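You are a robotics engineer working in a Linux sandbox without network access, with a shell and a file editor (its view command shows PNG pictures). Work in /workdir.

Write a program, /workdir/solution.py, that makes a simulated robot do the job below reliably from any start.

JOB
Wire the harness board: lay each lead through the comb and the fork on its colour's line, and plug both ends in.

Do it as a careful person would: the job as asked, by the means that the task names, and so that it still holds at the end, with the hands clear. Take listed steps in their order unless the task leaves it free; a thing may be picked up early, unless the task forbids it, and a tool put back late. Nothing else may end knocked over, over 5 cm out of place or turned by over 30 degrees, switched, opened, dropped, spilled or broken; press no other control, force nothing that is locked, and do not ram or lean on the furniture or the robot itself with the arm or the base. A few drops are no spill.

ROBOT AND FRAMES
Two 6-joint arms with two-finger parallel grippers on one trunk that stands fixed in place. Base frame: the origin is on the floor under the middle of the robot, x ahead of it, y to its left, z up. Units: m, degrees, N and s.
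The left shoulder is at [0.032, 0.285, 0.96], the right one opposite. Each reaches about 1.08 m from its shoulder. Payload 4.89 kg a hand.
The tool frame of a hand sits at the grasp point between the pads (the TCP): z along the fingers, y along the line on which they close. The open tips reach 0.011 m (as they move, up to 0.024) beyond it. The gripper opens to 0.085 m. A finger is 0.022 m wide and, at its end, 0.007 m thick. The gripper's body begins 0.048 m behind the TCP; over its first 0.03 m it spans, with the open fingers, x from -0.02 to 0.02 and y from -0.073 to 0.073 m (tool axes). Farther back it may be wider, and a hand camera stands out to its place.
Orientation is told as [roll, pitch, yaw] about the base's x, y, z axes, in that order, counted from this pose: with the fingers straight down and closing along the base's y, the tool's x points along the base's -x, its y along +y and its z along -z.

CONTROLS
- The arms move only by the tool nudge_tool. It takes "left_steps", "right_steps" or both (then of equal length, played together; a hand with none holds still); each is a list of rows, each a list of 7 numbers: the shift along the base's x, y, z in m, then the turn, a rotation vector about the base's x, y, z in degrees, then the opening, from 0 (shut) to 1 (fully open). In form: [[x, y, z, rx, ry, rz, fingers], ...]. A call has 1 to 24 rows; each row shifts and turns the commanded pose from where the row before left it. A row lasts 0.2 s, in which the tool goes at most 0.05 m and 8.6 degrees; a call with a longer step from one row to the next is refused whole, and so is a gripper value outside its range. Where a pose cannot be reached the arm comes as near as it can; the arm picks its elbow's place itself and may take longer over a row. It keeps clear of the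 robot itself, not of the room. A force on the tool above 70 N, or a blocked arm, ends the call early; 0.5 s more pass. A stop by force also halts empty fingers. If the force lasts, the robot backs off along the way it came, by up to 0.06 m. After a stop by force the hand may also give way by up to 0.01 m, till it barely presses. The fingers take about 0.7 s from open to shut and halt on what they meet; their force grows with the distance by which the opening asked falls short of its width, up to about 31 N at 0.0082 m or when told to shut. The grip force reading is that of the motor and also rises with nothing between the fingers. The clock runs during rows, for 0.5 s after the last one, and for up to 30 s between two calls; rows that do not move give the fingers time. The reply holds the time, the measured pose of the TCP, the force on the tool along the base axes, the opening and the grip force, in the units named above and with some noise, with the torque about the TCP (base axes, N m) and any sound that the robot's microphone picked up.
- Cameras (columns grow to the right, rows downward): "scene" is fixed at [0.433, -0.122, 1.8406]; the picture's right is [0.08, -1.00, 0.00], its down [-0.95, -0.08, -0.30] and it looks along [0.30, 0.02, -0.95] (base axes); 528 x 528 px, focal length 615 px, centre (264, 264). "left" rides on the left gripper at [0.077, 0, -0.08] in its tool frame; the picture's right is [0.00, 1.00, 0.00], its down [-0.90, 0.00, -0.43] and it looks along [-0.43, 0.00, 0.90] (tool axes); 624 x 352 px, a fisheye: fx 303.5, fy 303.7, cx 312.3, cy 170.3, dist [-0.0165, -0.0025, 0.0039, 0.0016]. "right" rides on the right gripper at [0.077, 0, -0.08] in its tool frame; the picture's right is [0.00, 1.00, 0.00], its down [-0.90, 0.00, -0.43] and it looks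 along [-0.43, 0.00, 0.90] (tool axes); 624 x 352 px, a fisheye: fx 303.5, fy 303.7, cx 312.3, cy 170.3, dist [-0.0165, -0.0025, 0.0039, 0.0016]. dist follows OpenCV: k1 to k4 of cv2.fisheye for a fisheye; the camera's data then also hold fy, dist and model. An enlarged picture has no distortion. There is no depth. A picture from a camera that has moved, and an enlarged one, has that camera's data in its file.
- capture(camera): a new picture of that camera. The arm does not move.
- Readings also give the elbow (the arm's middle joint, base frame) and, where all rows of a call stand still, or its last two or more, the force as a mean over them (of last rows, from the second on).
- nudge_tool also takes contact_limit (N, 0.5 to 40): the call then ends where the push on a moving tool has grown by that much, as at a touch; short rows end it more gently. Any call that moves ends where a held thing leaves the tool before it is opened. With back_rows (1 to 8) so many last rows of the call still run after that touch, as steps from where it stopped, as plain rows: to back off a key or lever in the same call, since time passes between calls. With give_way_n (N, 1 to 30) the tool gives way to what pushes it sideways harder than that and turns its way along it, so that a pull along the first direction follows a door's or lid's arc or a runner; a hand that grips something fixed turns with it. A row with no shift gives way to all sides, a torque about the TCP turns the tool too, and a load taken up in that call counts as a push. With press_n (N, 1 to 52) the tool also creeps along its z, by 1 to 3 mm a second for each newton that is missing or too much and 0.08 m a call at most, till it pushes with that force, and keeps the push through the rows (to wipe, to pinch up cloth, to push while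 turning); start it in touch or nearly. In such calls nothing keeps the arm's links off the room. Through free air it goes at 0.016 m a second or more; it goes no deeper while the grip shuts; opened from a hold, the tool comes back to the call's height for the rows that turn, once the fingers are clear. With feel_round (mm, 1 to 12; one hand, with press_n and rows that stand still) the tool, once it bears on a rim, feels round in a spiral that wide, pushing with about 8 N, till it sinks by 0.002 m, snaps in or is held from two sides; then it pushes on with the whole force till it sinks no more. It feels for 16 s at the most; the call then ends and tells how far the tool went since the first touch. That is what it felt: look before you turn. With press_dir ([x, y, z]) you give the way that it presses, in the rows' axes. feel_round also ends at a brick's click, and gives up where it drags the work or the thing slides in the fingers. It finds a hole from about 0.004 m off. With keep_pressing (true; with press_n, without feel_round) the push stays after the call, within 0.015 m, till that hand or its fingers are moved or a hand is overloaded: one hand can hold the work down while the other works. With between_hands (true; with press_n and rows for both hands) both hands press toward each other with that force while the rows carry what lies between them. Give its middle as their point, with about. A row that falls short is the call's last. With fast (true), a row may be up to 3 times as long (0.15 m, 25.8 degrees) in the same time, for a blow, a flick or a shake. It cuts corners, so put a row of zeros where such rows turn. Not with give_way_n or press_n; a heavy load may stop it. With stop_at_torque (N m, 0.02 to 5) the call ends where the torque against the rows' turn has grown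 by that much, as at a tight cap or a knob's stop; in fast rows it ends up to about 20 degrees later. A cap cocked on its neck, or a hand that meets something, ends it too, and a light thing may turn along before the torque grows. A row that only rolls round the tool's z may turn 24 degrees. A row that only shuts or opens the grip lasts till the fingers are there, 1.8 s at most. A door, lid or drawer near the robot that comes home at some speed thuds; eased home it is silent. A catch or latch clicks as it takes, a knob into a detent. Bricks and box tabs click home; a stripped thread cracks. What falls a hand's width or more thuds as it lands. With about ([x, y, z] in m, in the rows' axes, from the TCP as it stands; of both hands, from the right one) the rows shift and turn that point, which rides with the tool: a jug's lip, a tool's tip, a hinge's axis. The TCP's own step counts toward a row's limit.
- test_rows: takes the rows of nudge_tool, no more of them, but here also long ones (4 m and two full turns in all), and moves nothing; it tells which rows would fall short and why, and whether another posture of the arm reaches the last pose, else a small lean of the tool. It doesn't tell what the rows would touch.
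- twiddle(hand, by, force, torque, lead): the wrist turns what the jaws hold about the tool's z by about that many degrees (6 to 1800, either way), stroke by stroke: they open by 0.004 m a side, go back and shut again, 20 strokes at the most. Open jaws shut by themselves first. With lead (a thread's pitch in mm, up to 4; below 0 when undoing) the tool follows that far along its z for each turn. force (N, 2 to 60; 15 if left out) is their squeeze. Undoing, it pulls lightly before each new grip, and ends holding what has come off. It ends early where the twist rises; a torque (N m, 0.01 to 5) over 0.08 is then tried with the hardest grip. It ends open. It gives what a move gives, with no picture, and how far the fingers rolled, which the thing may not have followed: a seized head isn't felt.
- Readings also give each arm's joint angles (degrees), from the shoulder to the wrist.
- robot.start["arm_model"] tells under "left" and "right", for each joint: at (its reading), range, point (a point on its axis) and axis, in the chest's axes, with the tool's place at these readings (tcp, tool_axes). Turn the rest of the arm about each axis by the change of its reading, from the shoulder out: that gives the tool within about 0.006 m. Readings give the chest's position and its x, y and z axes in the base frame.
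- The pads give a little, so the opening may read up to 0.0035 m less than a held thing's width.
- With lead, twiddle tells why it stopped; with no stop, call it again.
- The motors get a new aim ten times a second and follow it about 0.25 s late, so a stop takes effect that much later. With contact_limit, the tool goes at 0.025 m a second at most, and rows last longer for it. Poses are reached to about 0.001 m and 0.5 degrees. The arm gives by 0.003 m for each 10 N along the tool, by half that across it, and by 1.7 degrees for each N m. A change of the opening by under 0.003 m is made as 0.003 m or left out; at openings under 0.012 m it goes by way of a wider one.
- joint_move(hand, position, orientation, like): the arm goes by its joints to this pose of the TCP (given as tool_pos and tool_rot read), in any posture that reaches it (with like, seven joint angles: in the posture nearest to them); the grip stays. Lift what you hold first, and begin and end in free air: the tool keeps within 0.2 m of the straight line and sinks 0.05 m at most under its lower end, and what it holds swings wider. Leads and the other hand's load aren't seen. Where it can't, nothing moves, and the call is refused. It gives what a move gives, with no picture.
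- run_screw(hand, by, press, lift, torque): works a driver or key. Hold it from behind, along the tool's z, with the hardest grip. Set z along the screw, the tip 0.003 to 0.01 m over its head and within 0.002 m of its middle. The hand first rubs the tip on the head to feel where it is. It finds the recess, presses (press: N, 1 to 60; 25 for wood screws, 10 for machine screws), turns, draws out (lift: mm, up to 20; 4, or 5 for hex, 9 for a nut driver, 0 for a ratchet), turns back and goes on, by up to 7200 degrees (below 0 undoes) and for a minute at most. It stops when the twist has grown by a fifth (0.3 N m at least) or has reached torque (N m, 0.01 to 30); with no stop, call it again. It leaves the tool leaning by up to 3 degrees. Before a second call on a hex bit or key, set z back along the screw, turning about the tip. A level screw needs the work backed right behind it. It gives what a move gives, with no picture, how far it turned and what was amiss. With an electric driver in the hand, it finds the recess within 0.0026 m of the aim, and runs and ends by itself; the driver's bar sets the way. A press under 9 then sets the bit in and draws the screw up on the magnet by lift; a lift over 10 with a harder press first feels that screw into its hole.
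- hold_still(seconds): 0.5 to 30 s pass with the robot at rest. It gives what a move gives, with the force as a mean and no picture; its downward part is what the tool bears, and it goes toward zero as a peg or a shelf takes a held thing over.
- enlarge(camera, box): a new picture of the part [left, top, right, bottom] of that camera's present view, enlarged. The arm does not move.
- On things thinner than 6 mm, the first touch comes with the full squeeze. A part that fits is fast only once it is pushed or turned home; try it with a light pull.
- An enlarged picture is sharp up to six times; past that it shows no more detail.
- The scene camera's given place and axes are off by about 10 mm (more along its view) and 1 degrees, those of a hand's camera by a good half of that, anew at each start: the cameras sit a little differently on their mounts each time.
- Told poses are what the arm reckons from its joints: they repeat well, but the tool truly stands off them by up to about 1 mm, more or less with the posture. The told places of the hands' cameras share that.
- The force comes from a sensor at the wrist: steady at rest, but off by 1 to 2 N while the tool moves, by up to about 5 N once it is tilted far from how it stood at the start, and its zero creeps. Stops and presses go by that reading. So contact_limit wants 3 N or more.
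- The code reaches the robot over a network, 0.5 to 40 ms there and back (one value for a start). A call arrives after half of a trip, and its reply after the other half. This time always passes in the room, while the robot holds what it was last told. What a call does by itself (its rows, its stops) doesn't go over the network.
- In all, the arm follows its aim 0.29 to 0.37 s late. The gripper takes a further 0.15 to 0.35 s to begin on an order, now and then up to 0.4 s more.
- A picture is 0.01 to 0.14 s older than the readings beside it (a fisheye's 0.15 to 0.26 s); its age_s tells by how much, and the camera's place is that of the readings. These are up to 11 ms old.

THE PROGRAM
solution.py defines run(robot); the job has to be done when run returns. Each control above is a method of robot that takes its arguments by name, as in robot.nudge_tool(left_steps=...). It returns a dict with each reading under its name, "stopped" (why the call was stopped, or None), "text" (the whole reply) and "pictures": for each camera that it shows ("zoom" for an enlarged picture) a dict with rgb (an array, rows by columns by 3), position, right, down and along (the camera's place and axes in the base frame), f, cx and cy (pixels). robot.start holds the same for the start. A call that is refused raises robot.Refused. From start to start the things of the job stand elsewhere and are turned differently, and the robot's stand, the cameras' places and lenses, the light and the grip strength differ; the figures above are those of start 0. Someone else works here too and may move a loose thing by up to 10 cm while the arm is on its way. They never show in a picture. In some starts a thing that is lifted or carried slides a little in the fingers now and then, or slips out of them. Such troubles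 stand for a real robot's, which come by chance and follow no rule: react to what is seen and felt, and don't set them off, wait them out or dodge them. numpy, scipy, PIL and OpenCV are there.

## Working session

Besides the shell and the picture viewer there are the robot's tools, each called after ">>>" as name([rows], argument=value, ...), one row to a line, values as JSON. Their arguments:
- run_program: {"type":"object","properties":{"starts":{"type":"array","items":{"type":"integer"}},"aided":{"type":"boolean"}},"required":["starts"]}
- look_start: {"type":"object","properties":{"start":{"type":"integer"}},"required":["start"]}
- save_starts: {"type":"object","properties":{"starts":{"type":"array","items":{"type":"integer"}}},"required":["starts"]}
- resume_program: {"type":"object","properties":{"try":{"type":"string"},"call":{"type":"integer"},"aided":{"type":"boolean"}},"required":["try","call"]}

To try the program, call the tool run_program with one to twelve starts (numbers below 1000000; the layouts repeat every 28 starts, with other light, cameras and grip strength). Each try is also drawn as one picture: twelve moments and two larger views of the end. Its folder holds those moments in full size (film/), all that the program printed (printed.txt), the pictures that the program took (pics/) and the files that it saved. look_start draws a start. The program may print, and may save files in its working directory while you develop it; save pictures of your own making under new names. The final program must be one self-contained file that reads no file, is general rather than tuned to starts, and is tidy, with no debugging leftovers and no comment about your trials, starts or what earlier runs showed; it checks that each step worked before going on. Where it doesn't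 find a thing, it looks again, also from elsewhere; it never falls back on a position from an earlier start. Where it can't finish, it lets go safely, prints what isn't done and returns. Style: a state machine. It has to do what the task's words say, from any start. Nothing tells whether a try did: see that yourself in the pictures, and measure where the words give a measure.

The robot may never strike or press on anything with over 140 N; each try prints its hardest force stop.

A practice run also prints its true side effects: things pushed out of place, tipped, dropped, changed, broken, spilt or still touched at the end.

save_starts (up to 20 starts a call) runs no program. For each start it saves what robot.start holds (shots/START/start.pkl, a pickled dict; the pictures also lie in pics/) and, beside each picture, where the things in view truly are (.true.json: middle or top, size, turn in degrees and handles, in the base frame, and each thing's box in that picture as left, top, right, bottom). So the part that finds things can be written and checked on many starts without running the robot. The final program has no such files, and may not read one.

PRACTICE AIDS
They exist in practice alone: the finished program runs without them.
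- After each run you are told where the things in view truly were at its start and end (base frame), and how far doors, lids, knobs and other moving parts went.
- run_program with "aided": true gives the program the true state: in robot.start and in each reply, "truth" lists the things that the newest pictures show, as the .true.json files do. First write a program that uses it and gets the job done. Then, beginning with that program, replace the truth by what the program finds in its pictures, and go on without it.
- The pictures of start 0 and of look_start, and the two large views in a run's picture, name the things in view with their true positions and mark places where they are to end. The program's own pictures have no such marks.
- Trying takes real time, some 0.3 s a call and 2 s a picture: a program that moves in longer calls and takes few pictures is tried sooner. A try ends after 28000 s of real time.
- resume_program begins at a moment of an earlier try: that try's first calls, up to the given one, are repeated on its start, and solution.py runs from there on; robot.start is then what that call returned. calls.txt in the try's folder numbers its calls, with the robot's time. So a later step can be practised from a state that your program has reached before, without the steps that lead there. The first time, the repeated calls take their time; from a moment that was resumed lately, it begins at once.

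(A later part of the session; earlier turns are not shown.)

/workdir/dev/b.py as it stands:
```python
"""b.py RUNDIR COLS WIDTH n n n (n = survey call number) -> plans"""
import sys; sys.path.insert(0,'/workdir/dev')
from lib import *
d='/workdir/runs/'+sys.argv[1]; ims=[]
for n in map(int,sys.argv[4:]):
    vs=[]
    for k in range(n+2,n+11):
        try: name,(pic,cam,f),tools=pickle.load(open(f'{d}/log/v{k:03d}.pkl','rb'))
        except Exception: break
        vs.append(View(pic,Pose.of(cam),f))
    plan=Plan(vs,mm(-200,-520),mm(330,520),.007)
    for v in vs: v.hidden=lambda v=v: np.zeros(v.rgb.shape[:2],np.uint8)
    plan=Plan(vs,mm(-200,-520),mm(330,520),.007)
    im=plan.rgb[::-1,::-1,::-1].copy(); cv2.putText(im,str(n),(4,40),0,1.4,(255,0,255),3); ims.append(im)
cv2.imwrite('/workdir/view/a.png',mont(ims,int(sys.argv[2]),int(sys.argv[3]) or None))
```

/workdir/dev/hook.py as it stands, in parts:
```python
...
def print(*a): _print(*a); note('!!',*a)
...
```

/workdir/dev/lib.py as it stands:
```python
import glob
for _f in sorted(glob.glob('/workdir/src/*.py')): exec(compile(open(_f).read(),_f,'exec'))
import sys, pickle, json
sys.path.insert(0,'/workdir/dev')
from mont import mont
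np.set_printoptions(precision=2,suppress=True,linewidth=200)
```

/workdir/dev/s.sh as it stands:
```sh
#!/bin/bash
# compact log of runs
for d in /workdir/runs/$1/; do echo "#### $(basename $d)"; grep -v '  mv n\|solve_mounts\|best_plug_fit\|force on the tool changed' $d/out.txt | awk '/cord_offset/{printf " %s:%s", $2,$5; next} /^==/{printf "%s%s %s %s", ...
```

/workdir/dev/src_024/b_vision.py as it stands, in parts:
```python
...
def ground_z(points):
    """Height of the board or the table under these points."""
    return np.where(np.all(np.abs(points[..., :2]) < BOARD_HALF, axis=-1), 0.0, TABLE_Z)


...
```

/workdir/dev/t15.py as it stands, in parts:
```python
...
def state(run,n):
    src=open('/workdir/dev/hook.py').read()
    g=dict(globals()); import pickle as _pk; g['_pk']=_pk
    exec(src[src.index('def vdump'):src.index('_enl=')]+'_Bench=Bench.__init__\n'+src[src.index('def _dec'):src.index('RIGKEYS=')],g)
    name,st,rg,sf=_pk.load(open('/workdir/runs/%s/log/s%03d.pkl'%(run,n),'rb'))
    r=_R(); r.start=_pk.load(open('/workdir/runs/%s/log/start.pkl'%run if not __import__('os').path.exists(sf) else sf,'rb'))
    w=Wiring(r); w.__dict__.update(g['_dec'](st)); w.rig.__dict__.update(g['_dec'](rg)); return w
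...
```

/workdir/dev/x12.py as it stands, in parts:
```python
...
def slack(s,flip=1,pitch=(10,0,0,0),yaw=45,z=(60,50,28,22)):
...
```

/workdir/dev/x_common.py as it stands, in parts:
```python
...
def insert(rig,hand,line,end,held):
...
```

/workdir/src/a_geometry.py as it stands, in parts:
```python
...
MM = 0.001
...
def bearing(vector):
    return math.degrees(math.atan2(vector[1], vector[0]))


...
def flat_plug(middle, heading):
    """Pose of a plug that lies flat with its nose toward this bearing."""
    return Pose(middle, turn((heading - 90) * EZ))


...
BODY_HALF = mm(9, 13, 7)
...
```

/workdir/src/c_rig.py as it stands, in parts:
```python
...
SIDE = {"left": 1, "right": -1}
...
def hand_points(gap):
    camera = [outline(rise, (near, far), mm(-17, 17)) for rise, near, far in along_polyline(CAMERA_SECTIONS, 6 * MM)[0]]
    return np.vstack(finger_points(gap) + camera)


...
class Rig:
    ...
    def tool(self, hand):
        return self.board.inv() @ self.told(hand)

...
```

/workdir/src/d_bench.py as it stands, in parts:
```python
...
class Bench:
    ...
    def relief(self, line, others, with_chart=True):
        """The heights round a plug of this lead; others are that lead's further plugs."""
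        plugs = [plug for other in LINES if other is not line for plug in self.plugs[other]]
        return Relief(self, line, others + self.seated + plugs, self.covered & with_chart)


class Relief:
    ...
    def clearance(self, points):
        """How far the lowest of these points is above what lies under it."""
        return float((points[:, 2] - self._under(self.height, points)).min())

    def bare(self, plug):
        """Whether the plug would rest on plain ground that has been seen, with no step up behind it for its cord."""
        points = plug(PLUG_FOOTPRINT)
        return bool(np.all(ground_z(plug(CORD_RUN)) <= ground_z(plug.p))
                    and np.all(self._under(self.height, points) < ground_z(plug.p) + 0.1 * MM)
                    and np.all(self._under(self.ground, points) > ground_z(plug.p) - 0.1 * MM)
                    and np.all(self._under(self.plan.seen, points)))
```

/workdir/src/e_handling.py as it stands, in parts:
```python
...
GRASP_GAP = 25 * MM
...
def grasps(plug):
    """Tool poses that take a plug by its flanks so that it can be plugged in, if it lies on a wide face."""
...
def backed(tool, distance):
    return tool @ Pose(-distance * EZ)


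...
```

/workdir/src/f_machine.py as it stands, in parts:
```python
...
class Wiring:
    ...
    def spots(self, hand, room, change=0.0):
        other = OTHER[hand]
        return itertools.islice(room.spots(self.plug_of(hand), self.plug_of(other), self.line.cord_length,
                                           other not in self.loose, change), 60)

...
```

>>> run_program(starts=[3,5,41,38,49,24,56,57,58,60])

```text
start 3: the program ran to its end; ended at 338 s after 308 calls; force stops 0; side effects: none; picture: runs/032_start3/film.png
truly, at the start (base frame, m): sensor lead middle [1.022, 0.003, 0.745]; lead plug middle [1.082, 0.236, 0.747], turned -10.0 degrees; lead plug middle [0.979, -0.231, 0.747], turned -176.0 degrees; sensor lead middle [1.013, -0.065, 0.743]; lead plug middle [1.008, 0.214, 0.747], turned -7.0 degrees; lead plug middle [1.016, -0.342, 0.747], turned 162.0 degrees; sensor lead middle [0.963, -0.082, 0.743]; lead plug middle [0.953, 0.2, 0.747], turned 2.0 degrees; lead plug middle [0.973, -0.364, 0.747], turned -178.0 degrees; sensor lead middle [0.719, -0.122, 0.743]; lead plug middle [0.724, 0.123, 0.747], turned -1.0 degrees; lead plug middle [0.713, -0.366, 0.747], turned 179.0 degrees
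truly, at the end (base frame, m): sensor lead middle [0.957, 0.001, 0.747]; lead plug middle [0.956, 0.237, 0.758], turned 9.0 degrees; lead plug middle [0.968, -0.236, 0.747], turned -169.0 degrees; sensor lead middle [0.977, -0.065, 0.743]; lead plug middle [0.95, 0.207, 0.747], turned -14.0 degrees; lead plug middle [0.96, -0.336, 0.747], turned 155.0 degrees; sensor lead middle [0.814, -0.07, 0.758]; lead plug middle [0.808, 0.192, 0.772], turned 0.0 degrees; lead plug middle [0.805, -0.302, 0.771], turned 179.0 degrees; sensor lead middle [0.77, -0.031, 0.758]; lead plug middle [0.768, 0.192, 0.772], turned 1.0 degrees; lead plug middle [0.76, -0.227, 0.771], turned 180.0 degrees; wiring chart middle [1.097, -0.012, 0.873], turned -76.0 degrees; wire coil middle [1.22, 0.52, 0.753], turned -25.0 degrees
red: the lead has been moved
blue: something is in the fingers' way
red: the lead has been moved
blue: something is in the fingers' way
red: the lead has been moved
red: the lead has been moved
red: the lead has been moved
red: the lead has been moved

start 5: the program ran to its end; ended at 555 s after 430 calls; force stops 0; side effects: none; picture: runs/032_start5/film.png
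truly, at the start (base frame, m): sensor lead middle [0.943, -0.073, 0.743]; lead plug middle [0.942, 0.171, 0.747], turned 0.0 degrees; lead plug middle [0.944, -0.318, 0.747], turned -180.0 degrees; sensor lead middle [1.002, -0.056, 0.745]; lead plug middle [0.98, 0.225, 0.747], turned 5.0 degrees; lead plug middle [1.028, -0.335, 0.748], turned 178.0 degrees; sensor lead middle [0.898, 0.051, 0.743]; lead plug middle [0.878, 0.333, 0.747], turned 4.0 degrees; lead plug middle [0.918, -0.23, 0.747], turned -176.0 degrees; sensor lead middle [0.652, 0.053, 0.743]; lead plug middle [0.653, 0.298, 0.747], turned 0.0 degrees; lead plug middle [0.651, -0.191, 0.747], turned 180.0 degrees
truly, at the end (base frame, m): sensor lead middle [0.834, -0.032, 0.758]; lead plug middle [0.838, 0.192, 0.771], turned 0.0 degrees; lead plug middle [0.846, -0.227, 0.772], turned -180.0 degrees; sensor lead middle [0.97, -0.083, 0.755]; lead plug middle [0.988, 0.157, 0.747], turned 18.0 degrees; lead plug middle [0.916, -0.299, 0.751], turned -145.0 degrees; sensor lead middle [0.772, -0.073, 0.758]; lead plug middle [0.758, 0.192, 0.772], turned 0.0 degrees; lead plug middle [0.755, -0.302, 0.772], turned 180.0 degrees; sensor lead middle [0.721, -0.031, 0.758]; lead plug middle [0.718, 0.192, 0.772], turned 0.0 degrees; lead plug middle [0.71, -0.227, 0.772], turned -180.0 degrees
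blue: the cord has not come out of the chart's foot
board: the chart is out of reach
board: the chart is out of reach
board: the chart is out of reach
board: the chart is out of reach
board: the chart is out of reach
board: the chart is out of reach
board: the chart is out of reach

start 41: the program ran to its end; ended at 436 s after 359 calls; force stops 0; side effects: none; picture: runs/032_start41/film.png
truly, at the start (base frame, m): sensor lead middle [0.943, 0.0, 0.743]; lead plug middle [0.943, 0.245, 0.747], turned 0.0 degrees; lead plug middle [0.943, -0.244, 0.747], turned 180.0 degrees; sensor lead middle [0.904, 0.129, 0.744]; lead plug middle [0.86, 0.402, 0.747], turned 16.0 degrees; lead plug middle [1.003, -0.118, 0.747], turned -136.0 degrees; sensor lead middle [0.888, -0.02, 0.743]; lead plug middle [0.883, 0.262, 0.749], turned -1.0 degrees; lead plug middle [0.899, -0.302, 0.747], turned -178.0 degrees; sensor lead middle [0.67, 0.019, 0.743]; lead plug middle [0.666, 0.264, 0.747], turned 1.0 degrees; lead plug middle [0.674, -0.225, 0.747], turned -179.0 degrees
truly, at the end (base frame, m): sensor lead middle [0.829, 0.02, 0.759]; lead plug middle [0.838, 0.242, 0.772], turned 0.0 degrees; lead plug middle [0.846, -0.177, 0.771], turned 180.0 degrees; sensor lead middle [0.783, -0.022, 0.758]; lead plug middle [0.798, 0.242, 0.772], turned 0.0 degrees; lead plug middle [0.801, -0.252, 0.771], turned -179.0 degrees; sensor lead middle [0.767, -0.025, 0.76]; lead plug middle [0.758, 0.241, 0.772], turned 0.0 degrees; lead plug middle [0.755, -0.252, 0.771], turned 180.0 degrees; sensor lead middle [0.721, 0.019, 0.758]; lead plug middle [0.718, 0.242, 0.771], turned 0.0 degrees; lead plug middle [0.71, -0.177, 0.771], turned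 180.0 degrees
yellow: the fingers have missed a plug
yellow: a plug lies where it cannot be taken
All four leads are wired.

start 38: the program ran to its end; ended at 425 s after 318 calls; force stops 0; side effects: none; picture: runs/032_start38/film.png
truly, at the start (base frame, m): sensor lead middle [1.033, -0.034, 0.744]; lead plug middle [0.983, 0.204, 0.747], turned 1.0 degrees; lead plug middle [1.079, -0.272, 0.747], turned 179.0 degrees; sensor lead middle [1.037, -0.085, 0.743]; lead plug middle [1.023, 0.196, 0.747], turned 4.0 degrees; lead plug middle [1.047, -0.366, 0.747], turned -178.0 degrees; sensor lead middle [0.953, 0.113, 0.743]; lead plug middle [0.938, 0.394, 0.747], turned 3.0 degrees; lead plug middle [0.967, -0.169, 0.747], turned -177.0 degrees; sensor lead middle [0.701, -0.049, 0.743]; lead plug middle [0.705, 0.196, 0.747], turned -1.0 degrees; lead plug middle [0.696, -0.293, 0.747], turned 179.0 degrees
truly, at the end (base frame, m): sensor lead middle [0.879, 0.021, 0.758]; lead plug middle [0.888, 0.242, 0.772], turned 0.0 degrees; lead plug middle [0.896, -0.177, 0.772], turned 180.0 degrees; sensor lead middle [0.842, -0.021, 0.758]; lead plug middle [0.848, 0.242, 0.772], turned 0.0 degrees; lead plug middle [0.851, -0.252, 0.772], turned 180.0 degrees; sensor lead middle [0.814, -0.02, 0.758]; lead plug middle [0.808, 0.242, 0.772], turned 0.0 degrees; lead plug middle [0.805, -0.252, 0.772], turned 180.0 degrees; sensor lead middle [0.77, 0.019, 0.758]; lead plug middle [0.768, 0.242, 0.772], turned 0.0 degrees; lead plug middle [0.76, -0.177, 0.772], turned -180.0 degrees
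All four leads are wired.

start 49: the program ran to its end; ended at 393 s after 287 calls; force stops 0; side effects: none; picture: runs/032_start49/film.png
truly, at the start (base frame, m): sensor lead middle [0.956, -0.109, 0.743]; lead plug middle [1.033, 0.116, 0.747], turned -35.0 degrees; lead plug middle [0.954, -0.35, 0.747], turned -171.0 degrees; sensor lead middle [0.912, 0.066, 0.744]; lead plug middle [0.878, 0.344, 0.747], turned -1.0 degrees; lead plug middle [0.99, -0.202, 0.747], turned -155.0 degrees; sensor lead middle [0.894, 0.036, 0.744]; lead plug middle [0.917, 0.316, 0.747], turned -3.0 degrees; lead plug middle [0.891, -0.245, 0.747], turned 178.0 degrees; sensor lead middle [0.642, -0.052, 0.743]; lead plug middle [0.652, 0.192, 0.747], turned -2.0 degrees; lead plug middle [0.631, -0.296, 0.747], turned 177.0 degrees
truly, at the end (base frame, m): sensor lead middle [0.833, 0.019, 0.759]; lead plug middle [0.838, 0.242, 0.772], turned 0.0 degrees; lead plug middle [0.846, -0.177, 0.772], turned 179.0 degrees; sensor lead middle [0.78, -0.013, 0.76]; lead plug middle [0.798, 0.242, 0.772], turned 0.0 degrees; lead plug middle [0.801, -0.252, 0.772], turned 180.0 degrees; sensor lead middle [0.771, -0.024, 0.758]; lead plug middle [0.758, 0.242, 0.772], turned 0.0 degrees; lead plug middle [0.755, -0.252, 0.772], turned 179.0 degrees; sensor lead middle [0.721, 0.019, 0.759]; lead plug middle [0.718, 0.242, 0.772], turned 1.0 degrees; lead plug middle [0.71, -0.177, 0.772], turned -180.0 degrees
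All four leads are wired.

start 24: the program ran to its end; ended at 529 s after 440 calls; force stops 0; side effects: none; picture: runs/032_start24/film.png
truly, at the start (base frame, m): sensor lead middle [0.993, -0.05, 0.743]; lead plug middle [0.993, 0.194, 0.747], turned 0.0 degrees; lead plug middle [0.993, -0.294, 0.747], turned 180.0 degrees; sensor lead middle [1.06, -0.082, 0.743]; lead plug middle [1.075, 0.199, 0.747], turned -3.0 degrees; lead plug middle [1.044, -0.364, 0.747], turned 177.0 degrees; sensor lead middle [0.958, -0.124, 0.743]; lead plug middle [0.955, 0.158, 0.747], turned 0.0 degrees; lead plug middle [0.96, -0.406, 0.747], turned -180.0 degrees; sensor lead middle [0.705, -0.049, 0.743]; lead plug middle [0.707, 0.195, 0.747], turned -1.0 degrees; lead plug middle [0.702, -0.294, 0.747], turned 179.0 degrees
truly, at the end (base frame, m): sensor lead middle [0.879, -0.029, 0.758]; lead plug middle [0.888, 0.192, 0.772], turned 0.0 degrees; lead plug middle [0.896, -0.227, 0.772], turned 180.0 degrees; sensor lead middle [0.904, -0.068, 0.751]; lead plug middle [0.82, 0.182, 0.759], turned -25.0 degrees; lead plug middle [0.966, -0.336, 0.747], turned -178.0 degrees; sensor lead middle [0.824, -0.081, 0.755]; lead plug middle [0.792, 0.182, 0.759], turned 7.0 degrees; lead plug middle [0.812, -0.293, 0.759], turned 150.0 degrees; sensor lead middle [0.77, -0.031, 0.758]; lead plug middle [0.768, 0.192, 0.772], turned 0.0 degrees; lead plug middle [0.76, -0.227, 0.772], turned -180.0 degrees; wiring chart middle [1.205, -0.068, 0.873], turned -86.0 degrees
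blue: the fingers have missed a plug
blue: a plug lies where it cannot be taken
blue: a plug lies where it cannot be taken
blue: a plug does not stay where it is put
blue: a plug lies where it cannot be taken
yellow: a plug lies where it cannot be taken
yellow: a cord lies where it cannot be taken
yellow: a plug lies where it cannot be taken

start 56: the program ran to its end; ended at 378 s after 287 calls; force stops 0; side effects: none; picture: runs/032_start56/film.png
truly, at the start (base frame, m): sensor lead middle [0.958, -0.18, 0.744]; lead plug middle [0.927, 0.054, 0.748], turned 20.0 degrees; lead plug middle [0.937, -0.42, 0.747], turned 179.0 degrees; sensor lead middle [1.015, 0.033, 0.743]; lead plug middle [1.041, 0.313, 0.747], turned -5.0 degrees; lead plug middle [0.988, -0.248, 0.747], turned 175.0 degrees; sensor lead middle [0.947, -0.013, 0.743]; lead plug middle [0.99, 0.263, 0.747], turned -8.0 degrees; lead plug middle [0.899, -0.289, 0.747], turned 174.0 degrees; sensor lead middle [0.637, -0.141, 0.743]; lead plug middle [0.644, 0.103, 0.747], turned -2.0 degrees; lead plug middle [0.63, -0.385, 0.747], turned 178.0 degrees
truly, at the end (base frame, m): sensor lead middle [0.83, -0.03, 0.758]; lead plug middle [0.838, 0.192, 0.772], turned -1.0 degrees; lead plug middle [0.846, -0.227, 0.771], turned 180.0 degrees; sensor lead middle [0.776, -0.056, 0.761]; lead plug middle [0.798, 0.192, 0.772], turned 1.0 degrees; lead plug middle [0.801, -0.302, 0.771], turned 180.0 degrees; sensor lead middle [0.765, -0.073, 0.758]; lead plug middle [0.758, 0.191, 0.771], turned 1.0 degrees; lead plug middle [0.755, -0.302, 0.771], turned 179.0 degrees; sensor lead middle [0.721, -0.031, 0.758]; lead plug middle [0.718, 0.192, 0.771], turned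 1.0 degrees; lead plug middle [0.71, -0.227, 0.771], turned -180.0 degrees
All four leads are wired.

start 57: the program ran to its end; ended at 312 s after 243 calls; force stops 0; side effects: none; picture: runs/032_start57/film.png
truly, at the start (base frame, m): sensor lead middle [0.941, -0.028, 0.744]; lead plug middle [0.95, 0.216, 0.747], turned 0.0 degrees; lead plug middle [0.944, -0.271, 0.747], turned -171.0 degrees; sensor lead middle [0.947, 0.042, 0.743]; lead plug middle [0.905, 0.321, 0.747], turned 8.0 degrees; lead plug middle [0.984, -0.237, 0.747], turned -175.0 degrees; sensor lead middle [0.917, -0.155, 0.743]; lead plug middle [0.918, 0.127, 0.747], turned 0.0 degrees; lead plug middle [0.915, -0.437, 0.747], turned 180.0 degrees; sensor lead middle [0.643, -0.072, 0.743]; lead plug middle [0.638, 0.172, 0.747], turned 1.0 degrees; lead plug middle [0.648, -0.317, 0.747], turned -179.0 degrees
truly, at the end (base frame, m): sensor lead middle [0.833, -0.031, 0.758]; lead plug middle [0.838, 0.192, 0.772], turned -1.0 degrees; lead plug middle [0.846, -0.227, 0.771], turned 180.0 degrees; sensor lead middle [0.79, -0.075, 0.76]; lead plug middle [0.798, 0.192, 0.772], turned 0.0 degrees; lead plug middle [0.801, -0.302, 0.772], turned -179.0 degrees; sensor lead middle [0.772, -0.073, 0.757]; lead plug middle [0.758, 0.192, 0.771], turned 0.0 degrees; lead plug middle [0.755, -0.302, 0.771], turned 180.0 degrees; sensor lead middle [0.721, -0.031, 0.758]; lead plug middle [0.718, 0.192, 0.772], turned 0.0 degrees; lead plug middle [0.71, -0.227, 0.771], turned 180.0 degrees
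All four leads are wired.

start 58: the program ran to its end; ended at 420 s after 311 calls; force stops 0; side effects: none; picture: runs/032_start58/film.png
truly, at the start (base frame, m): sensor lead middle [0.943, -0.05, 0.743]; lead plug middle [0.943, 0.194, 0.747], turned 0.0 degrees; lead plug middle [0.943, -0.295, 0.747], turned 180.0 degrees; sensor lead middle [1.0, 0.061, 0.743]; lead plug middle [1.02, 0.342, 0.747], turned -4.0 degrees; lead plug middle [0.98, -0.22, 0.747], turned 176.0 degrees; sensor lead middle [0.919, 0.011, 0.744]; lead plug middle [0.976, 0.284, 0.747], turned -3.0 degrees; lead plug middle [0.886, -0.263, 0.747], turned -179.0 degrees; sensor lead middle [0.671, -0.118, 0.743]; lead plug middle [0.669, 0.127, 0.747], turned 0.0 degrees; lead plug middle [0.672, -0.362, 0.747], turned -180.0 degrees
truly, at the end (base frame, m): sensor lead middle [0.834, -0.032, 0.758]; lead plug middle [0.838, 0.192, 0.772], turned 0.0 degrees; lead plug middle [0.846, -0.227, 0.772], turned 180.0 degrees; sensor lead middle [0.785, -0.073, 0.759]; lead plug middle [0.798, 0.192, 0.772], turned 0.0 degrees; lead plug middle [0.801, -0.302, 0.772], turned -180.0 degrees; sensor lead middle [0.772, -0.073, 0.758]; lead plug middle [0.758, 0.192, 0.772], turned 0.0 degrees; lead plug middle [0.755, -0.302, 0.772], turned 180.0 degrees; sensor lead middle [0.721, -0.031, 0.758]; lead plug middle [0.718, 0.192, 0.772], turned 0.0 degrees; lead plug middle [0.71, -0.227, 0.772], turned -180.0 degrees
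All four leads are wired.

start 60: the program ran to its end; ended at 367 s after 279 calls; force stops 0; side effects: none; picture: runs/032_start60/film.png
truly, at the start (base frame, m): sensor lead middle [0.987, 0.038, 0.743]; lead plug middle [1.02, 0.28, 0.747], turned -8.0 degrees; lead plug middle [0.954, -0.204, 0.747], turned 172.0 degrees; sensor lead middle [0.953, -0.089, 0.743]; lead plug middle [0.988, 0.191, 0.747], turned -7.0 degrees; lead plug middle [0.917, -0.369, 0.747], turned 173.0 degrees; sensor lead middle [0.906, 0.095, 0.743]; lead plug middle [0.917, 0.377, 0.747], turned -2.0 degrees; lead plug middle [0.893, -0.187, 0.747], turned 178.0 degrees; sensor lead middle [0.642, 0.04, 0.743]; lead plug middle [0.653, 0.284, 0.747], turned -3.0 degrees; lead plug middle [0.631, -0.205, 0.747], turned 177.0 degrees
truly, at the end (base frame, m): sensor lead middle [0.833, 0.019, 0.759]; lead plug middle [0.838, 0.242, 0.772], turned -1.0 degrees; lead plug middle [0.846, -0.177, 0.772], turned 180.0 degrees; sensor lead middle [0.783, -0.022, 0.76]; lead plug middle [0.798, 0.242, 0.772], turned 0.0 degrees; lead plug middle [0.801, -0.252, 0.772], turned 180.0 degrees; sensor lead middle [0.771, -0.024, 0.758]; lead plug middle [0.758, 0.242, 0.772], turned 0.0 degrees; lead plug middle [0.755, -0.252, 0.772], turned 179.0 degrees; sensor lead middle [0.721, 0.019, 0.758]; lead plug middle [0.718, 0.242, 0.772], turned 1.0 degrees; lead plug middle [0.71, -0.177, 0.772], turned -180.0 degrees
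All four leads are wired.
```

```bash
cd /workdir; bash dev/s.sh 032_start24 | cut -c1-500; grep bench runs/032_start24/out.txt | cut -c1-220
```

```text
#### 032_start24
 | n0 t0 find_board | n2 t2 calibrate
n14 t16 survey | n24 t21 look green | n27 t26 relocate | n34 t39 look green | n37 t43 grasp | n41 t50 carry | n45 t58 plug_junction | n52 t68 lay_comb n55:-3.7 n57:-2.5 | n57 t73 lay_fork n59:4.6 n61:-4.7 n63:1.1 | n63 t79 lay_slack n67:2.5 n69:3.0 n67:2.6 n69:3.2 n67:3.2 n69:3.7 n67:3.0 n69:2.9 | n69 t90 plug_holder
n76 t100 survey | n86 t104 look yellow | n89 t110 relocate | n96 t123 look yellow | n99 t127 grasp | n103 t134 carry | n107 t143 plug_junction | n114 t152 lay_comb n117:-0.5 n119:-0.1 | n119 t158 lay_fork n121:-4.3 n123:-0.8 | n123 t162 lay_slack n127:3.3 n129:3.7 n127:3.4 n129:3.6 n127:-3.9 n129:-4.0 n127:-4.1 n129:-4.1 | n129 t173 plug_holder
n136 t183 survey | n146 t186 look red | n149 t192 relocate | n156 t206 look red | n159 t209 relocate | n166 t224 look red | n169 t227 grasp | n173 t235 carry | n177 t243 plug_junction | n184 t253 lay_comb n187:13.5 n189:2.1 n191:1.6 | n191 t259 lay_fork n193:-6.1 n195:1.3 n197:-5.0 | n197 t266 lay_slack n201:-0.7 n203:-1.9 n201:-1.3 n203:-1.6 n201:-3.1 n203:-3.6 n201:-4.2 n203:-4.5 | n203 t276 plug_holder
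n210 t286 survey | n220 t290 look blue | n223 t296 relocate | n230 t312 look blue | n233 t316 relocate | n240 t331 look blue | n243 t334 relocate
!! blue: the fingers have missed a plug
 | n246 t342 recover
     n247 stopped in row 1 (left hand): the held thing left the tool; the commanded pose is now the  | None

n252 t348 survey | n262 t352 look blue | n265 t357 relocate | n272 t374 look blue
n274 t379 survey | n284 t383 look blue | n287 t388 relocate
!! blue: a plug lies where it cannot be taken
 | n287 t388 recover
n290 t392 survey | n300 t396 tug
n306 t409 survey | n316 t414 look blue | n319 t419 relocate
!! blue: a plug lies where it cannot be taken
 | n319 t419 recover
n322 t423 survey | n332 t427 tug
n338 t441 survey | n348 t446 look blue | n351 t452 relocate
!! blue: a plug does not stay where it is put
 | n351 t452 recover
n354 t455 survey | n364 t459 look blue | n367 t464 relocate
!! blue: a plug lies where it cannot be taken
 | n367 t464 recover
n370 t468 survey | n380 t472 tug
n386 t486 survey | n396 t490 unplug
     n400  | pop
 | n400 t502 recover
n404 t508 survey | n414 t511 look yellow | n417 t517 relocate
!! yellow: a plug lies where it cannot be taken
 | n417 t517 recover
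n417 t517 survey | n427 t521 tug
!! yellow: a cord lies where it cannot be taken
 | n427 t521 recover
n427 t521 survey | n437 t524 look yellow | n440 t529 relocate
!! yellow: a plug lies where it cannot be taken
 | n440 t529 recover
ABORT

   bench {'red': ([[164, 244, 90], [165, -246, -90]], 0.0), 'blue': ([[246, 248, 87], [217, -316, -93]], 0.0), 'yellow': ([[127, 208, 90], [132, -358, -90]], 0.0), 'green': ([[-120, 246, 90], [-126, -244, -90]], 0.0)} ch
   bench {'red': ([[164, 244, 90], [165, -246, -90]], 0.0), 'blue': ([[246, 248, 87], [217, -316, -93]], 0.0), 'yellow': ([[127, 208, 90], [133, -358, -90]], 0.0)} chart [280.5 -23.    3.8] []
   bench {'red': ([[164, 244, 90], [165, -246, -90]], 0.0), 'blue': ([[246, 248, 87], [217, -316, -93]], 0.0)} chart [281.  -24.5   3.9] []
   bench {'blue': ([[246, 248, 87], [217, -316, -93]], 0.0)} chart [280.5 -23.    3.8] []
   bench {'blue': ([[9, 204, 99], [137, -324, -96]], 0.0)} chart [280.5 -23.    3.8] []
   bench {'blue': ([[13, 234, 48], [137, -283, -84]], 0.0)} chart [280.5 -23.    3.8] []
   bench {'blue': ([[13, 234, 48], [137, -283, -84]], 0.0)} chart [280.5 -23.    3.8] []
   bench {'blue': ([[3, 234, 54], [138, -284, -84]], 0.0)} chart [280.5 -23.    3.8] []
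   bench {'blue': ([[3, 234, 54], [138, -284, -84]], 0.0)} chart [280.5 -23.    3.8] []
   bench {'blue': ([[2, 234, 57], [138, -285, -87]], 0.0)} chart [280.5 -23.    3.8] []
   bench {'blue': ([[2, 234, 57], [138, -285, -87]], 0.0)} chart [280.5 -23.    3.8] []
   bench {'blue': ([[2, 234, 57], [138, -285, -87]], 0.0)} chart [280.5 -23.    3.8] []
   bench {'blue': ([[-8, 232, 66], [138, -287, -87]], 0.6), 'yellow': ([[-34, 233, 90]], 0.6)} chart [280.5 -23.    3.8] []
   bench {'blue': ([[-8, 232, 66], [138, -287, -87]], 0.6), 'yellow': ([[-35, 232, 96], [-16, -243, -120]], 0.6)} chart [280.5 -23.    3.8] []
   bench {'blue': ([[-8, 232, 66], [138, -287, -87]], 0.6), 'yellow': ([[-35, 232, 96], [-17, -243, -120]], 0.6)} chart [281.  -24.5   3.9] []
   bench {'blue': ([[-8, 232, 66], [138, -287, -87]], 0.6), 'yellow': ([[-35, 232, 96], [-16, -243, -120]], 0.6)} chart [280.5 -23.    3.8] []
```

```bash
cd /workdir && awk '/== n220/,/== n290/' runs/032_start24/out.txt | cut -c1-170; python3 dev/b.py 032_start24 2 900 210 252 274 306 386 404
```

```text
== n220 t290 look blue
       mv n221 l [213.  255.4  72.6] err [ 0.9 -0.3 -0.1] F [0.5 0.  0.2] gap 24.0 r [ 197.  -317.    78.5] err [ 0.4 -0.2  1. ] F [-0.1 -0.   0.2] gap 24.0
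     best_plug_fit n222 [246.8 248.3  -4.2  -0.6   0.3  -3.2] share 1.00
     best_plug_fit n223 [ 216.8 -314.5   -4.7    0.7   -0.6  176.9] share 1.00
== n223 t296 relocate blue
       mv n224 l [222.6 250.4  33.6] err [ 0.5  0.3 -0.2] F [ 0.9 -0.1  0.5] gap 32.0
       mv n225 l [230.1 249.2  19.5] err [-0.4 -0.3  1.6] F [0.8 0.7 2.1] gap 32.0
       mv n226 l [230.  249.6  20. ] err [-0.1  0.4  0.5] F [0.2 1.  3.7] gap 26.0
       mv n227 l [ -2.5 199.6  43.7] err [ 0.4 -0.4 -1.2] F [ 0.7 -0.4  1. ] gap 26.0
     n228 stopped in row 6 (left hand): the force on the tool changed by as much as was asked; the c | None
       mv n228 l [  3.6 199.9  32.4] err [-1.  -0.1  3.1] F [0.8 0.2 1.2] gap 26.0
       mv n229 l [  3.5 199.9  32.5] err [-0.1 -0.   0.1] F [0.7 0.2 0.8] gap 44.0
       mv n230 l [ -8.7 200.   84.6] err [-0.4  0.2 -0.4] F [ 0.7 -0.2 -0.1] gap 44.0
== n230 t312 look blue
       mv n231 r [ 195.9 -316.2   78.2] err [-0.3 -0.6  0.4] F [ 0.3 -0.3  0.5] gap 24.0 l [ 19.5 199.8  94. ] err [-1.  -0.1  0.7] F [0.1 0.  0.1] gap 24.8
     best_plug_fit n232 [ 219.5 -314.4   -4.7   -0.7    0.5 -172.8] share 1.00
     best_plug_fit n233 [ 20.7 199.1   7.9  -1.9   0.3  -1.4] share 0.94
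== n233 t316 relocate blue
       mv n234 r [ 203.4 -316.    38. ] err [-0.2  0.7  0.9] F [-0.2  0.3  0.6] gap 32.0
     n235 stopped in row 7 (right hand): the force on the tool changed by as much as was asked; the  | None
       mv n235 r [ 209.7 -315.9   22. ] err [-0.3 -0.2  1.7] F [0.1 0.2 1.5] gap 32.0
       mv n236 r [ 208.6 -316.1   22.8] err [-1.1 -0.2  0.8] F [ 0.2 -0.3  2.6] gap 26.0
       mv n237 r [ 120.2 -317.9   35.7] err [ 0.4  0.1 -1. ] F [ 0.4 -0.8  0.8] gap 26.0
     n238 stopped in row 6 (right hand): the force on the tool changed by as much as was asked; the  | None
       mv n238 r [ 125.  -317.5   22.7] err [-0.6 -0.2  2.4] F [ 0.1 -0.1  1.1] gap 26.0
       mv n239 r [ 125.  -317.5   22.8] err [-0.  -0.   0.1] F [-0.1 -0.1  0.4] gap 50.0
       mv n240 r [ 115.  -318.7   84. ] err [-0.8  0.2 -1. ] F [ 0.2  0.  -0.2] gap 50.0
== n240 t331 look blue
       mv n241 l [ 20.7 199.8  92.4] err [ 0.   0.7 -0.5] F [ 0.4 -0.6  0.6] gap 24.8 r [ 136.  -315.9   80.6] err [-0.1 -0.2  0.2] F [0.4 0.  0.3] gap 24.8
     best_plug_fit n242 [ 11.  206.9   9.6  -2.8  -1.6   6.1] share 0.71
     best_plug_fit n243 [ 137.3 -320.3   -5.     0.9   -0.8  174.6] share 1.00
== n243 t334 relocate blue
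       mv n244 l [ 11.5 208.7  52.9] err [ 0.7 -0.3  0.1] F [ 0.  -0.3  0.4] gap 32.0
       mv n245 l [ 10.8 208.2  35.4] err [-0.1  0.1  0.6] F [ 0.1 -0.3  2.1] gap 32.0
       mv n246 l [ 10.8 208.6  36.7] err [-0.   0.4  1.3] F [-1.4  1.8  6.9] gap 22.4
!! blue: the fingers have missed a plug
== n246 t342 recover blue
     n247 stopped in row 1 (left hand): the held thing left the tool; the commanded pose is now the  | None
       mv n247 l [ 10.1 208.2  45.9] err [-0.6 -1.  -2.8] F [ 0.3 -0.7  0.2] gap 0.0
       mv n248 l [ 10.  208.1  46.3] err [-0.1 -0.1  0.4] F [ 0.2 -0.4  0.5] gap 24.8
       mv n249 l [  9.7 209.2  84.9] err [ 0.  -0.2 -0.1] F [ 0.2 -0.3 -0.2] gap 24.8
       mv n250 r [ 136.3 -315.8   92.3] err [ 0.2  0.1 -0.2] F [ 0.6  0.3 -0.3] gap 24.8
       mv n251 r [ 136.3 -315.9   92.4] err [ 0.  -0.1  0.1] F [ 0.3  0.5 -0.5] gap 24.8
       mv n252 r [ 135.7 -315.8  118. ] err [-0.8  0.2  0.6] F [ 0.2 -0.4 -0.3] gap 24.8
== n252 t348 survey blue
       mv n253 l [-448.3  549.1  297.2] err [ 0.1 -0.7 -0.8] F [ 0.4 -0.7  0.6] gap 24.8 r [-447.7 -450.2  297.9] err [ 0.4  0.  -0.1] F [-0.1 -0.  -0.1] gap 24.8
   bench {'blue': ([[9, 204, 99], [137, -324, -96]], 0.0)} chart [280.5 -23.    3.8] []
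== n262 t352 look blue
       mv n263 l [  9.9 205.6  91.4] err [ 0.8  1.4 -0.6] F [ 0.4 -0.9  0.8] gap 24.8 r [ 137.9 -324.2   79.5] err [ 0.6  0.2 -0.5] F [ 0.4 -0.2  0.2] gap 24.8
     best_plug_fit n264 [  9.4 202.6   8.   -2.   -2.6   8. ] share 0.87
     best_plug_fit n265 [ 137.4 -323.1   -4.8   -0.7   -1.2  172.9] share 0.90
== n265 t357 relocate blue
       mv n266 l [-11.3 200.5  49.7] err [-0.3 -0.8  0.5] F [ 0.7 -0.3  0.9] gap 32.0
     n267 stopped in row 7 (left hand): the force on the tool changed by as much as was asked; the c | None
       mv n267 l [ -1.  203.1  36.4] err [-0.3  0.9  2. ] F [ 0.1 -0.3  1.5] gap 32.0
       mv n268 l [ -2.5 202.9  36.3] err [-1.5 -0.2 -0.1] F [0.5 0.4 3.1] gap 26.0
       mv n269 l [ 22.  220.6  41.8] err [ 0.  -0.3  0.3] F [ 0.1  0.  -0.6] gap 26.0
     n270 stopped in row 6 (left hand): the force on the tool changed by as much as was asked; the c | None
       mv n270 l [ 21.9 210.6  32.9] err [-0.1  2.8  2.2] F [ 0.2 -0.2 -0.3] gap 26.0
       mv n271 l [ 22.  210.9  32.9] err [0.1 0.3 0. ] F [-0.1  0.3 -0.8] gap 34.0
       mv n272 l [ 22.3 232.   85.4] err [0.2 0.7 0.4] F [-0.5 -0.  -1.5] gap 34.0
== n272 t374 look blue
       mv n273 r [ 134.4 -324.4   80.2] err [-0.1 -1.2 -0. ] F [ 0.1 -0.6  0.8] gap 24.8 l [ 20.1 190.1  95. ] err [-0.7  0.  -0.1] F [ 0.1 -0.5  0.3] gap 24.8
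     best_plug_fit n274 [ 137.4 -323.1   -4.8   -0.7   -1.2  172.9] share 0.00
== n274 t379 survey blue
       mv n275 l [-448.6  548.9  297.5] err [-0.2 -0.9 -0.5] F [ 0.8 -0.6  0.6] gap 24.8 r [-448.1 -450.1  297.6] err [-0.   0.1 -0.4] F [0.7 0.6 0.2] gap 24.8
   bench {'blue': ([[13, 234, 48], [137, -283, -84]], 0.0)} chart [280.5 -23.    3.8] []
== n284 t383 look blue
       mv n285 l [ 13.3 234.   91.5] err [ 0.3 -0.3 -0.5] F [ 0.2 -0.8  0.6] gap 24.8 r [ 134.4 -283.9   81.1] err [-0.1 -0.4  1.1] F [0.2 0.1 0.2] gap 24.8
     best_plug_fit n286 [ 18.1 231.3  19.  -10.8  13.   -0. ] share 0.12
     best_plug_fit n286 [ 12.5 232.9   7.8  -2.3  -4.8 -40.2] share 0.95
     best_plug_fit n287 [ 137.5 -281.5   -4.4    1.5    1.4 -174.4] share 0.93
== n287 t388 relocate blue
!! blue: a plug lies where it cannot be taken
== n287 t388 recover blue
       mv n288 r [ 134.3 -283.7   93.5] err [0.3 0.2 0.4] F [0.3 0.6 0. ] gap 24.8
       mv n289 r [ 134.3 -283.7   93.5] err [0. 0. 0.] F [0.1 0.4 0.2] gap 24.8
       mv n290 r [ 132.6 -284.   118.4] err [-0.8 -0.3 -0.1] F [-0.1  0.1  0.2] gap 24.8
== n290 t392 survey blue
```

View /workdir/view/a.png

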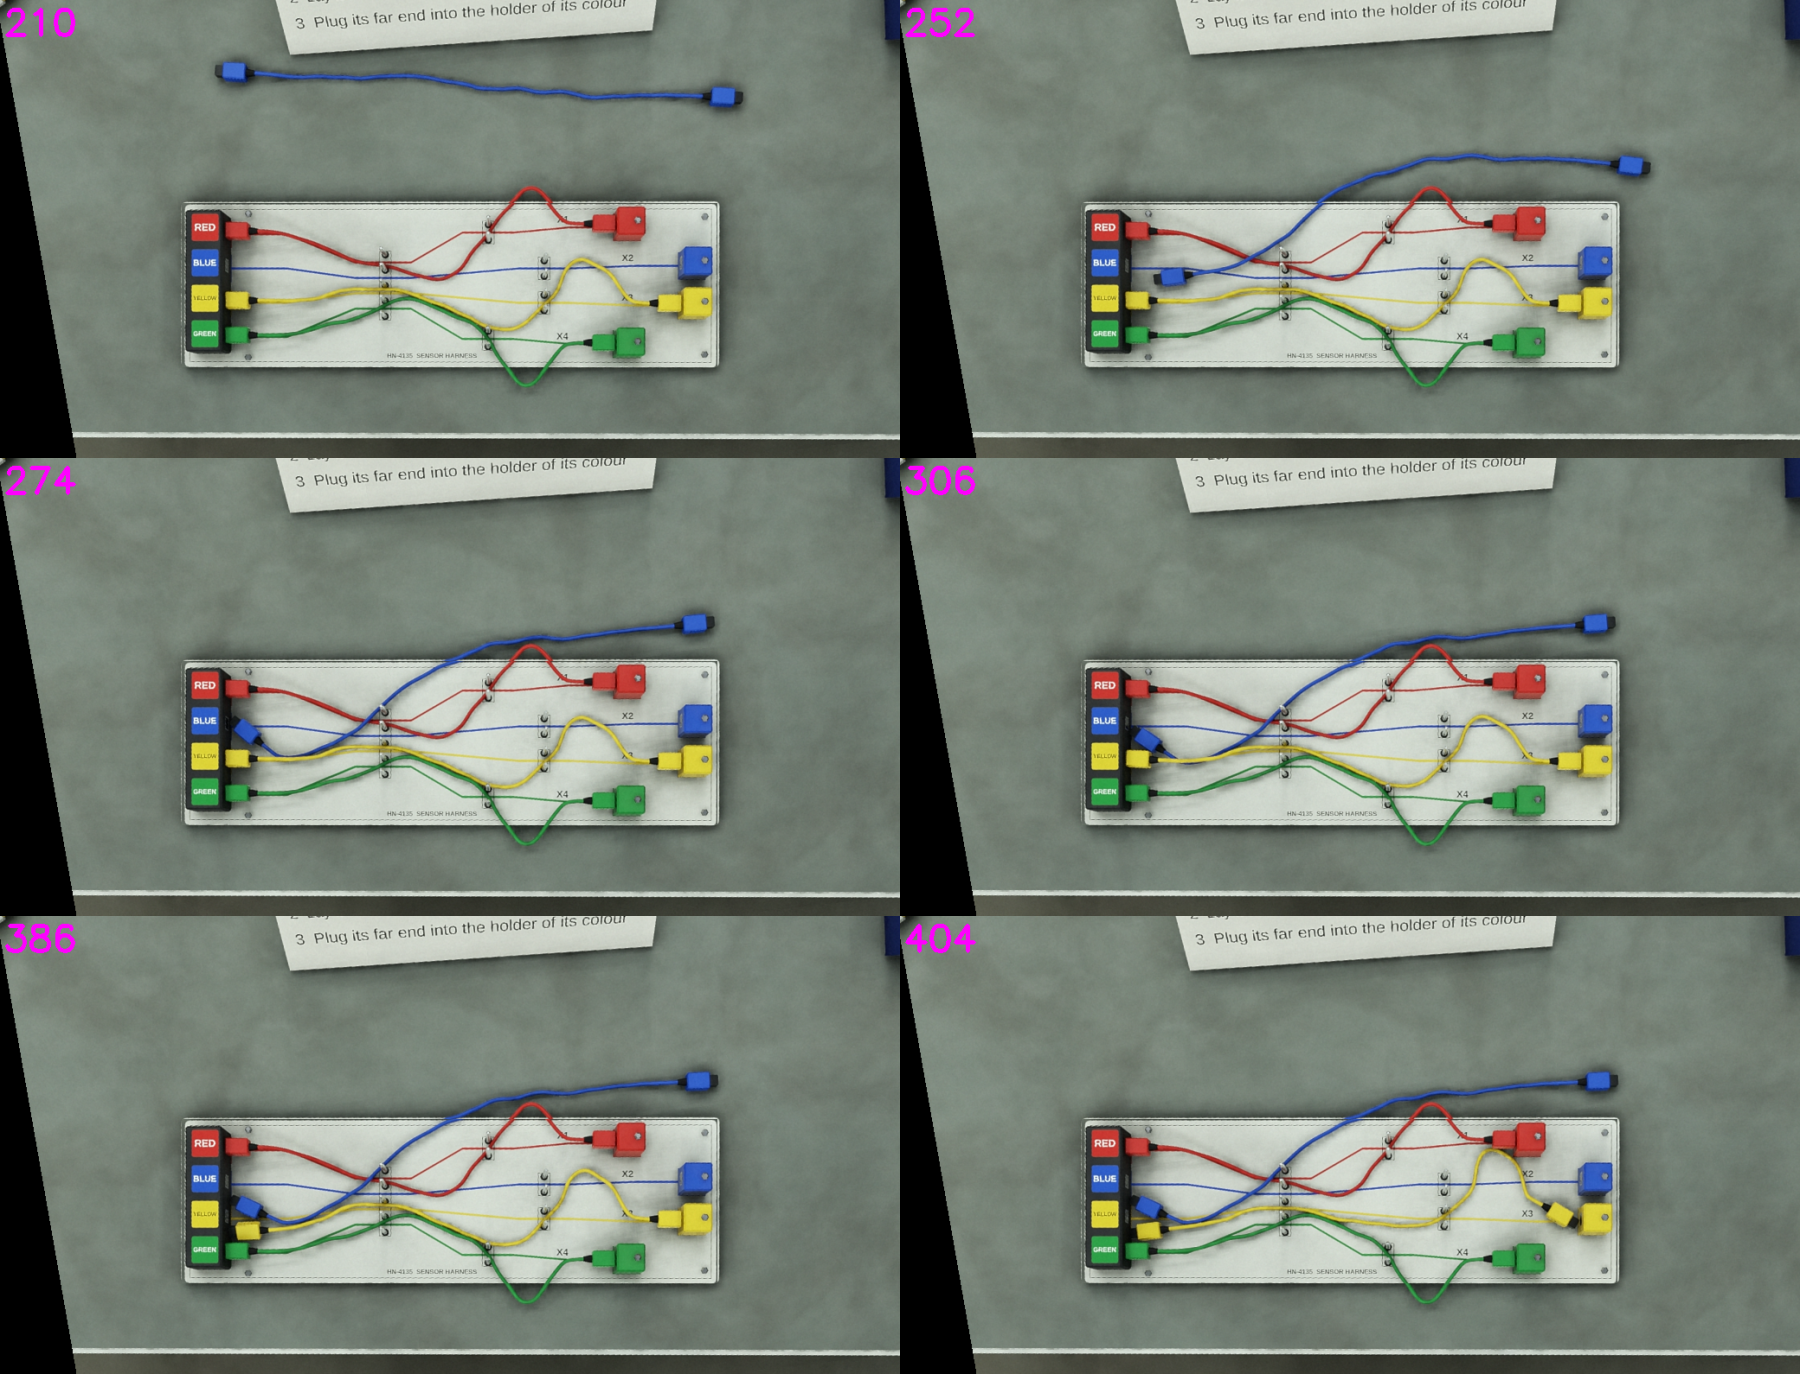

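```bash
cd /workdir && cat > dev/t17.py <<'EOF'
import sys; sys.path.insert(0,'/workdir/dev')
from t15 import *
w=state(sys.argv[1],int(sys.argv[2])); hand=sys.argv[3]
room=w.room(hand)
for y in range(420,-421,-24) if hand=='left' else range(-420,421,24):
    row=''
    for x in range(-140,200,6):
        p=np.array([x,y,0])*MM; p[2]=ground_z(p)+BODY_HALF[2]
        spot=flat_plug(p,90*SIDE[hand]); tool=grasps(spot)[0]
        b=room.relief.bare(spot)
        reach=min(w.rig.slack(hand,t) for t in (tool,backed(tool,.05)))>15*MM
        clr=room.relief.clearance(tool(hand_points(GRASP_GAP+8*MM)))>.3*MM
        row+= '.' if not b else 'r' if not reach else 'c' if not clr else 'O'
    print('%5d'%y,row)
print('x from -140 step 6')
for s in itertools.islice(w.spots(hand,room),8): print((s.p*1e3).round(),round(bearing(s.R[:,1])))
EOF
python3 dev/t17.py 032_start24 223 left; grep -n "mv n15[3-6]\|mv n16[3-6]\|mv n9[3-6]" runs/032_start24/out.txt | cut -c1-100
```

```text
  420 .....OOOOOOOOOOOOOOOOOOOOOOOOOOOOOOOOOOOOOOOOOOrrrrrrrrrr
  396 OOOOOOOOOOOOOOOOOOOOOOOOOOOOOOOOOOOOOOOOOOOOOOrrrrrrrrrrr
  372 OOOOOOOOOOOOOOOOOOOOOOOOOOOOOOOOOOOOOOOOOOOOOOrrrrrrrrrrr
  348 OOOOOOOO................................OOOOOrrrrrrrrrrrr
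  324 OOOOcc....................................ccOrrrrrrrrrrrr
  300 OOOccc....................................ccrrrrrrrrrrrrr
  276 OOOccc....................................crrrrrrrrrrrrrr
  252 OOOccc....................................rrrrrrrrrrrrrrr
  228 OOOccc....................................rrrrrrrrrrrrrrr
  204 OOOccc..................cccOcc............rrrrrrrrrrrrrrr
  180 OOOccc....c.............ccccc........c....rrrrrrrrrrrrrrr
  156 OOOccc....cc.............cc.........cr....rrrrrrrrrrrrrrr
  132 OOOccc....ccc......................rrr....rrrrrrrrrrrrrrr
  108 OOOccc....Occc...................crrrr....rrrrrrrrrrrrrrr
   84 OOOccc....cOccc.................rrrrrr....rrrrrrrrrrrrrrr
   60 OOOccc....ccccc.................rrrrrr....rrrrrrrrrrrrrrr
   36 OOOccc....Occ.....................rrrr....rrrrrrrrrrrrrrr
   12 OOOccc....c.........................rr....rrrrrrrrrrrrrrr
  -12 OOOccc....c..........................r....rrrrrrrrrrrrrrr
  -36 OOcccc....................................rrrrrrrrrrrrrrr
  -60 cc......................rrrrr................rrrrrrrrrrrr
  -84 cc...........................................rrrrrrrrrrrr
 -108 cc...........................................rrrrrrrrrrrr
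 -132 OOO............r.............................rrrrrrrrrrrr
 -156 OOOcrr....................................rrrrrrrrrrrrrrr
 -180 rrrrrr....................................rrrrrrrrrrrrrrr
 -204 rrrrrr....................................rrrrrrrrrrrrrrr
 -228 rrrrrr...................rrrrr............rrrrrrrrrrrrrrr
 -252 rrrrrr....................................rrrrrrrrrrrrrrr
 -276 rrrrrr....rrrrr...................rrrr....rrrrrrrrrrrrrr.
 -300 rrrrrr....................................rrrrrrrrrrrrrr.
 -324 rrrrrr....................................rrrrrrrrrrrrrr.
 -348 rrrrrrrrrrrrrrrrrrrrrrrrrrrrrrrrrrrrrrrrrrrrrrrrrrrrrrrr.
 -372 rrrrrrrrrrrrrrrrrrrrrrrrrrrrrrrrrrrrrrrrrrrrrrrrrrrrrrrrr
 -396 rrrrrrrrrrrrrrrrrrrrrrrrrrrrrrrrrrrrrrrrrrrrrrrrrrrrrrrrr
 -420 rrrrrrrrrrrrrrrrrrrrrrrrrrrrrrrrrrrrrrrrrrrrrrrrrrrrrrrrr
x from -140 step 6
[ 22. 200.   7.] 90
[ 22. 200.   7.] 87
[ 22. 212.   7.] 90
[ 22. 212.   7.] 87
[124. 332.  -5.] 90
[124. 332.  -5.] 87
[118. 332.  -5.] 90
[118. 332.  -5.] 87
98:       mv n93 l [ 76.1 187.2  50.3] err [ 0.1 -0.7  0.1] F [ 0.7  0.6 -0.2] gap 26.0
100:       mv n94 l [ 77.9 188.2  35.8] err [-0.3  0.3  2.9] F [0.4 0.  1.1] gap 26.0
101:       mv n95 l [ 77.9 188.   35.8] err [ 0.  -0.2 -0. ] F [ 0.4 -0.1  0.5] gap 50.0
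102:       mv n96 l [ 74.1 187.9  85.4] err [-0.3  0.1  0.4] F [0.6 0.3 0. ] gap 50.0
170:       mv n153 r [ 124.5 -255.9   37.7] err [ 0.2  0.1 -0.5] F [ 0.3  0.4 -0.1] gap 26.0
172:       mv n154 r [ 126.5 -255.8   23.5] err [0.1 0.2 2.6] F [0.1 0.1 0.7] gap 26.0
173:       mv n155 r [ 126.5 -255.8   23.5] err [0. 0. 0.] F [-0.2 -0.2 -0.1] gap 50.0
174:       mv n156 r [ 122.3 -256.    84.5] err [-1.  -0.1 -0.5] F [-0.5 -0.7 -0.4] gap 50.0
184:       mv n163 l [ 70.7 212.2  48.8] err [-0.2 -0.  -1. ] F [0.6 0.4 0.1] gap 26.0
186:       mv n164 l [ 74.2 212.7  35.7] err [-0.7  0.6  2.9] F [0.6 0.1 1.5] gap 26.0
187:       mv n165 l [ 74.2 212.7  35.7] err [0. 0. 0.] F [0.2 0.3 0.7] gap 50.0
188:       mv n166 l [ 67.7 212.2  84.6] err [-0.2 -0.8 -0.4] F [ 0.4 -0.4 -0.2] gap 50.0
```

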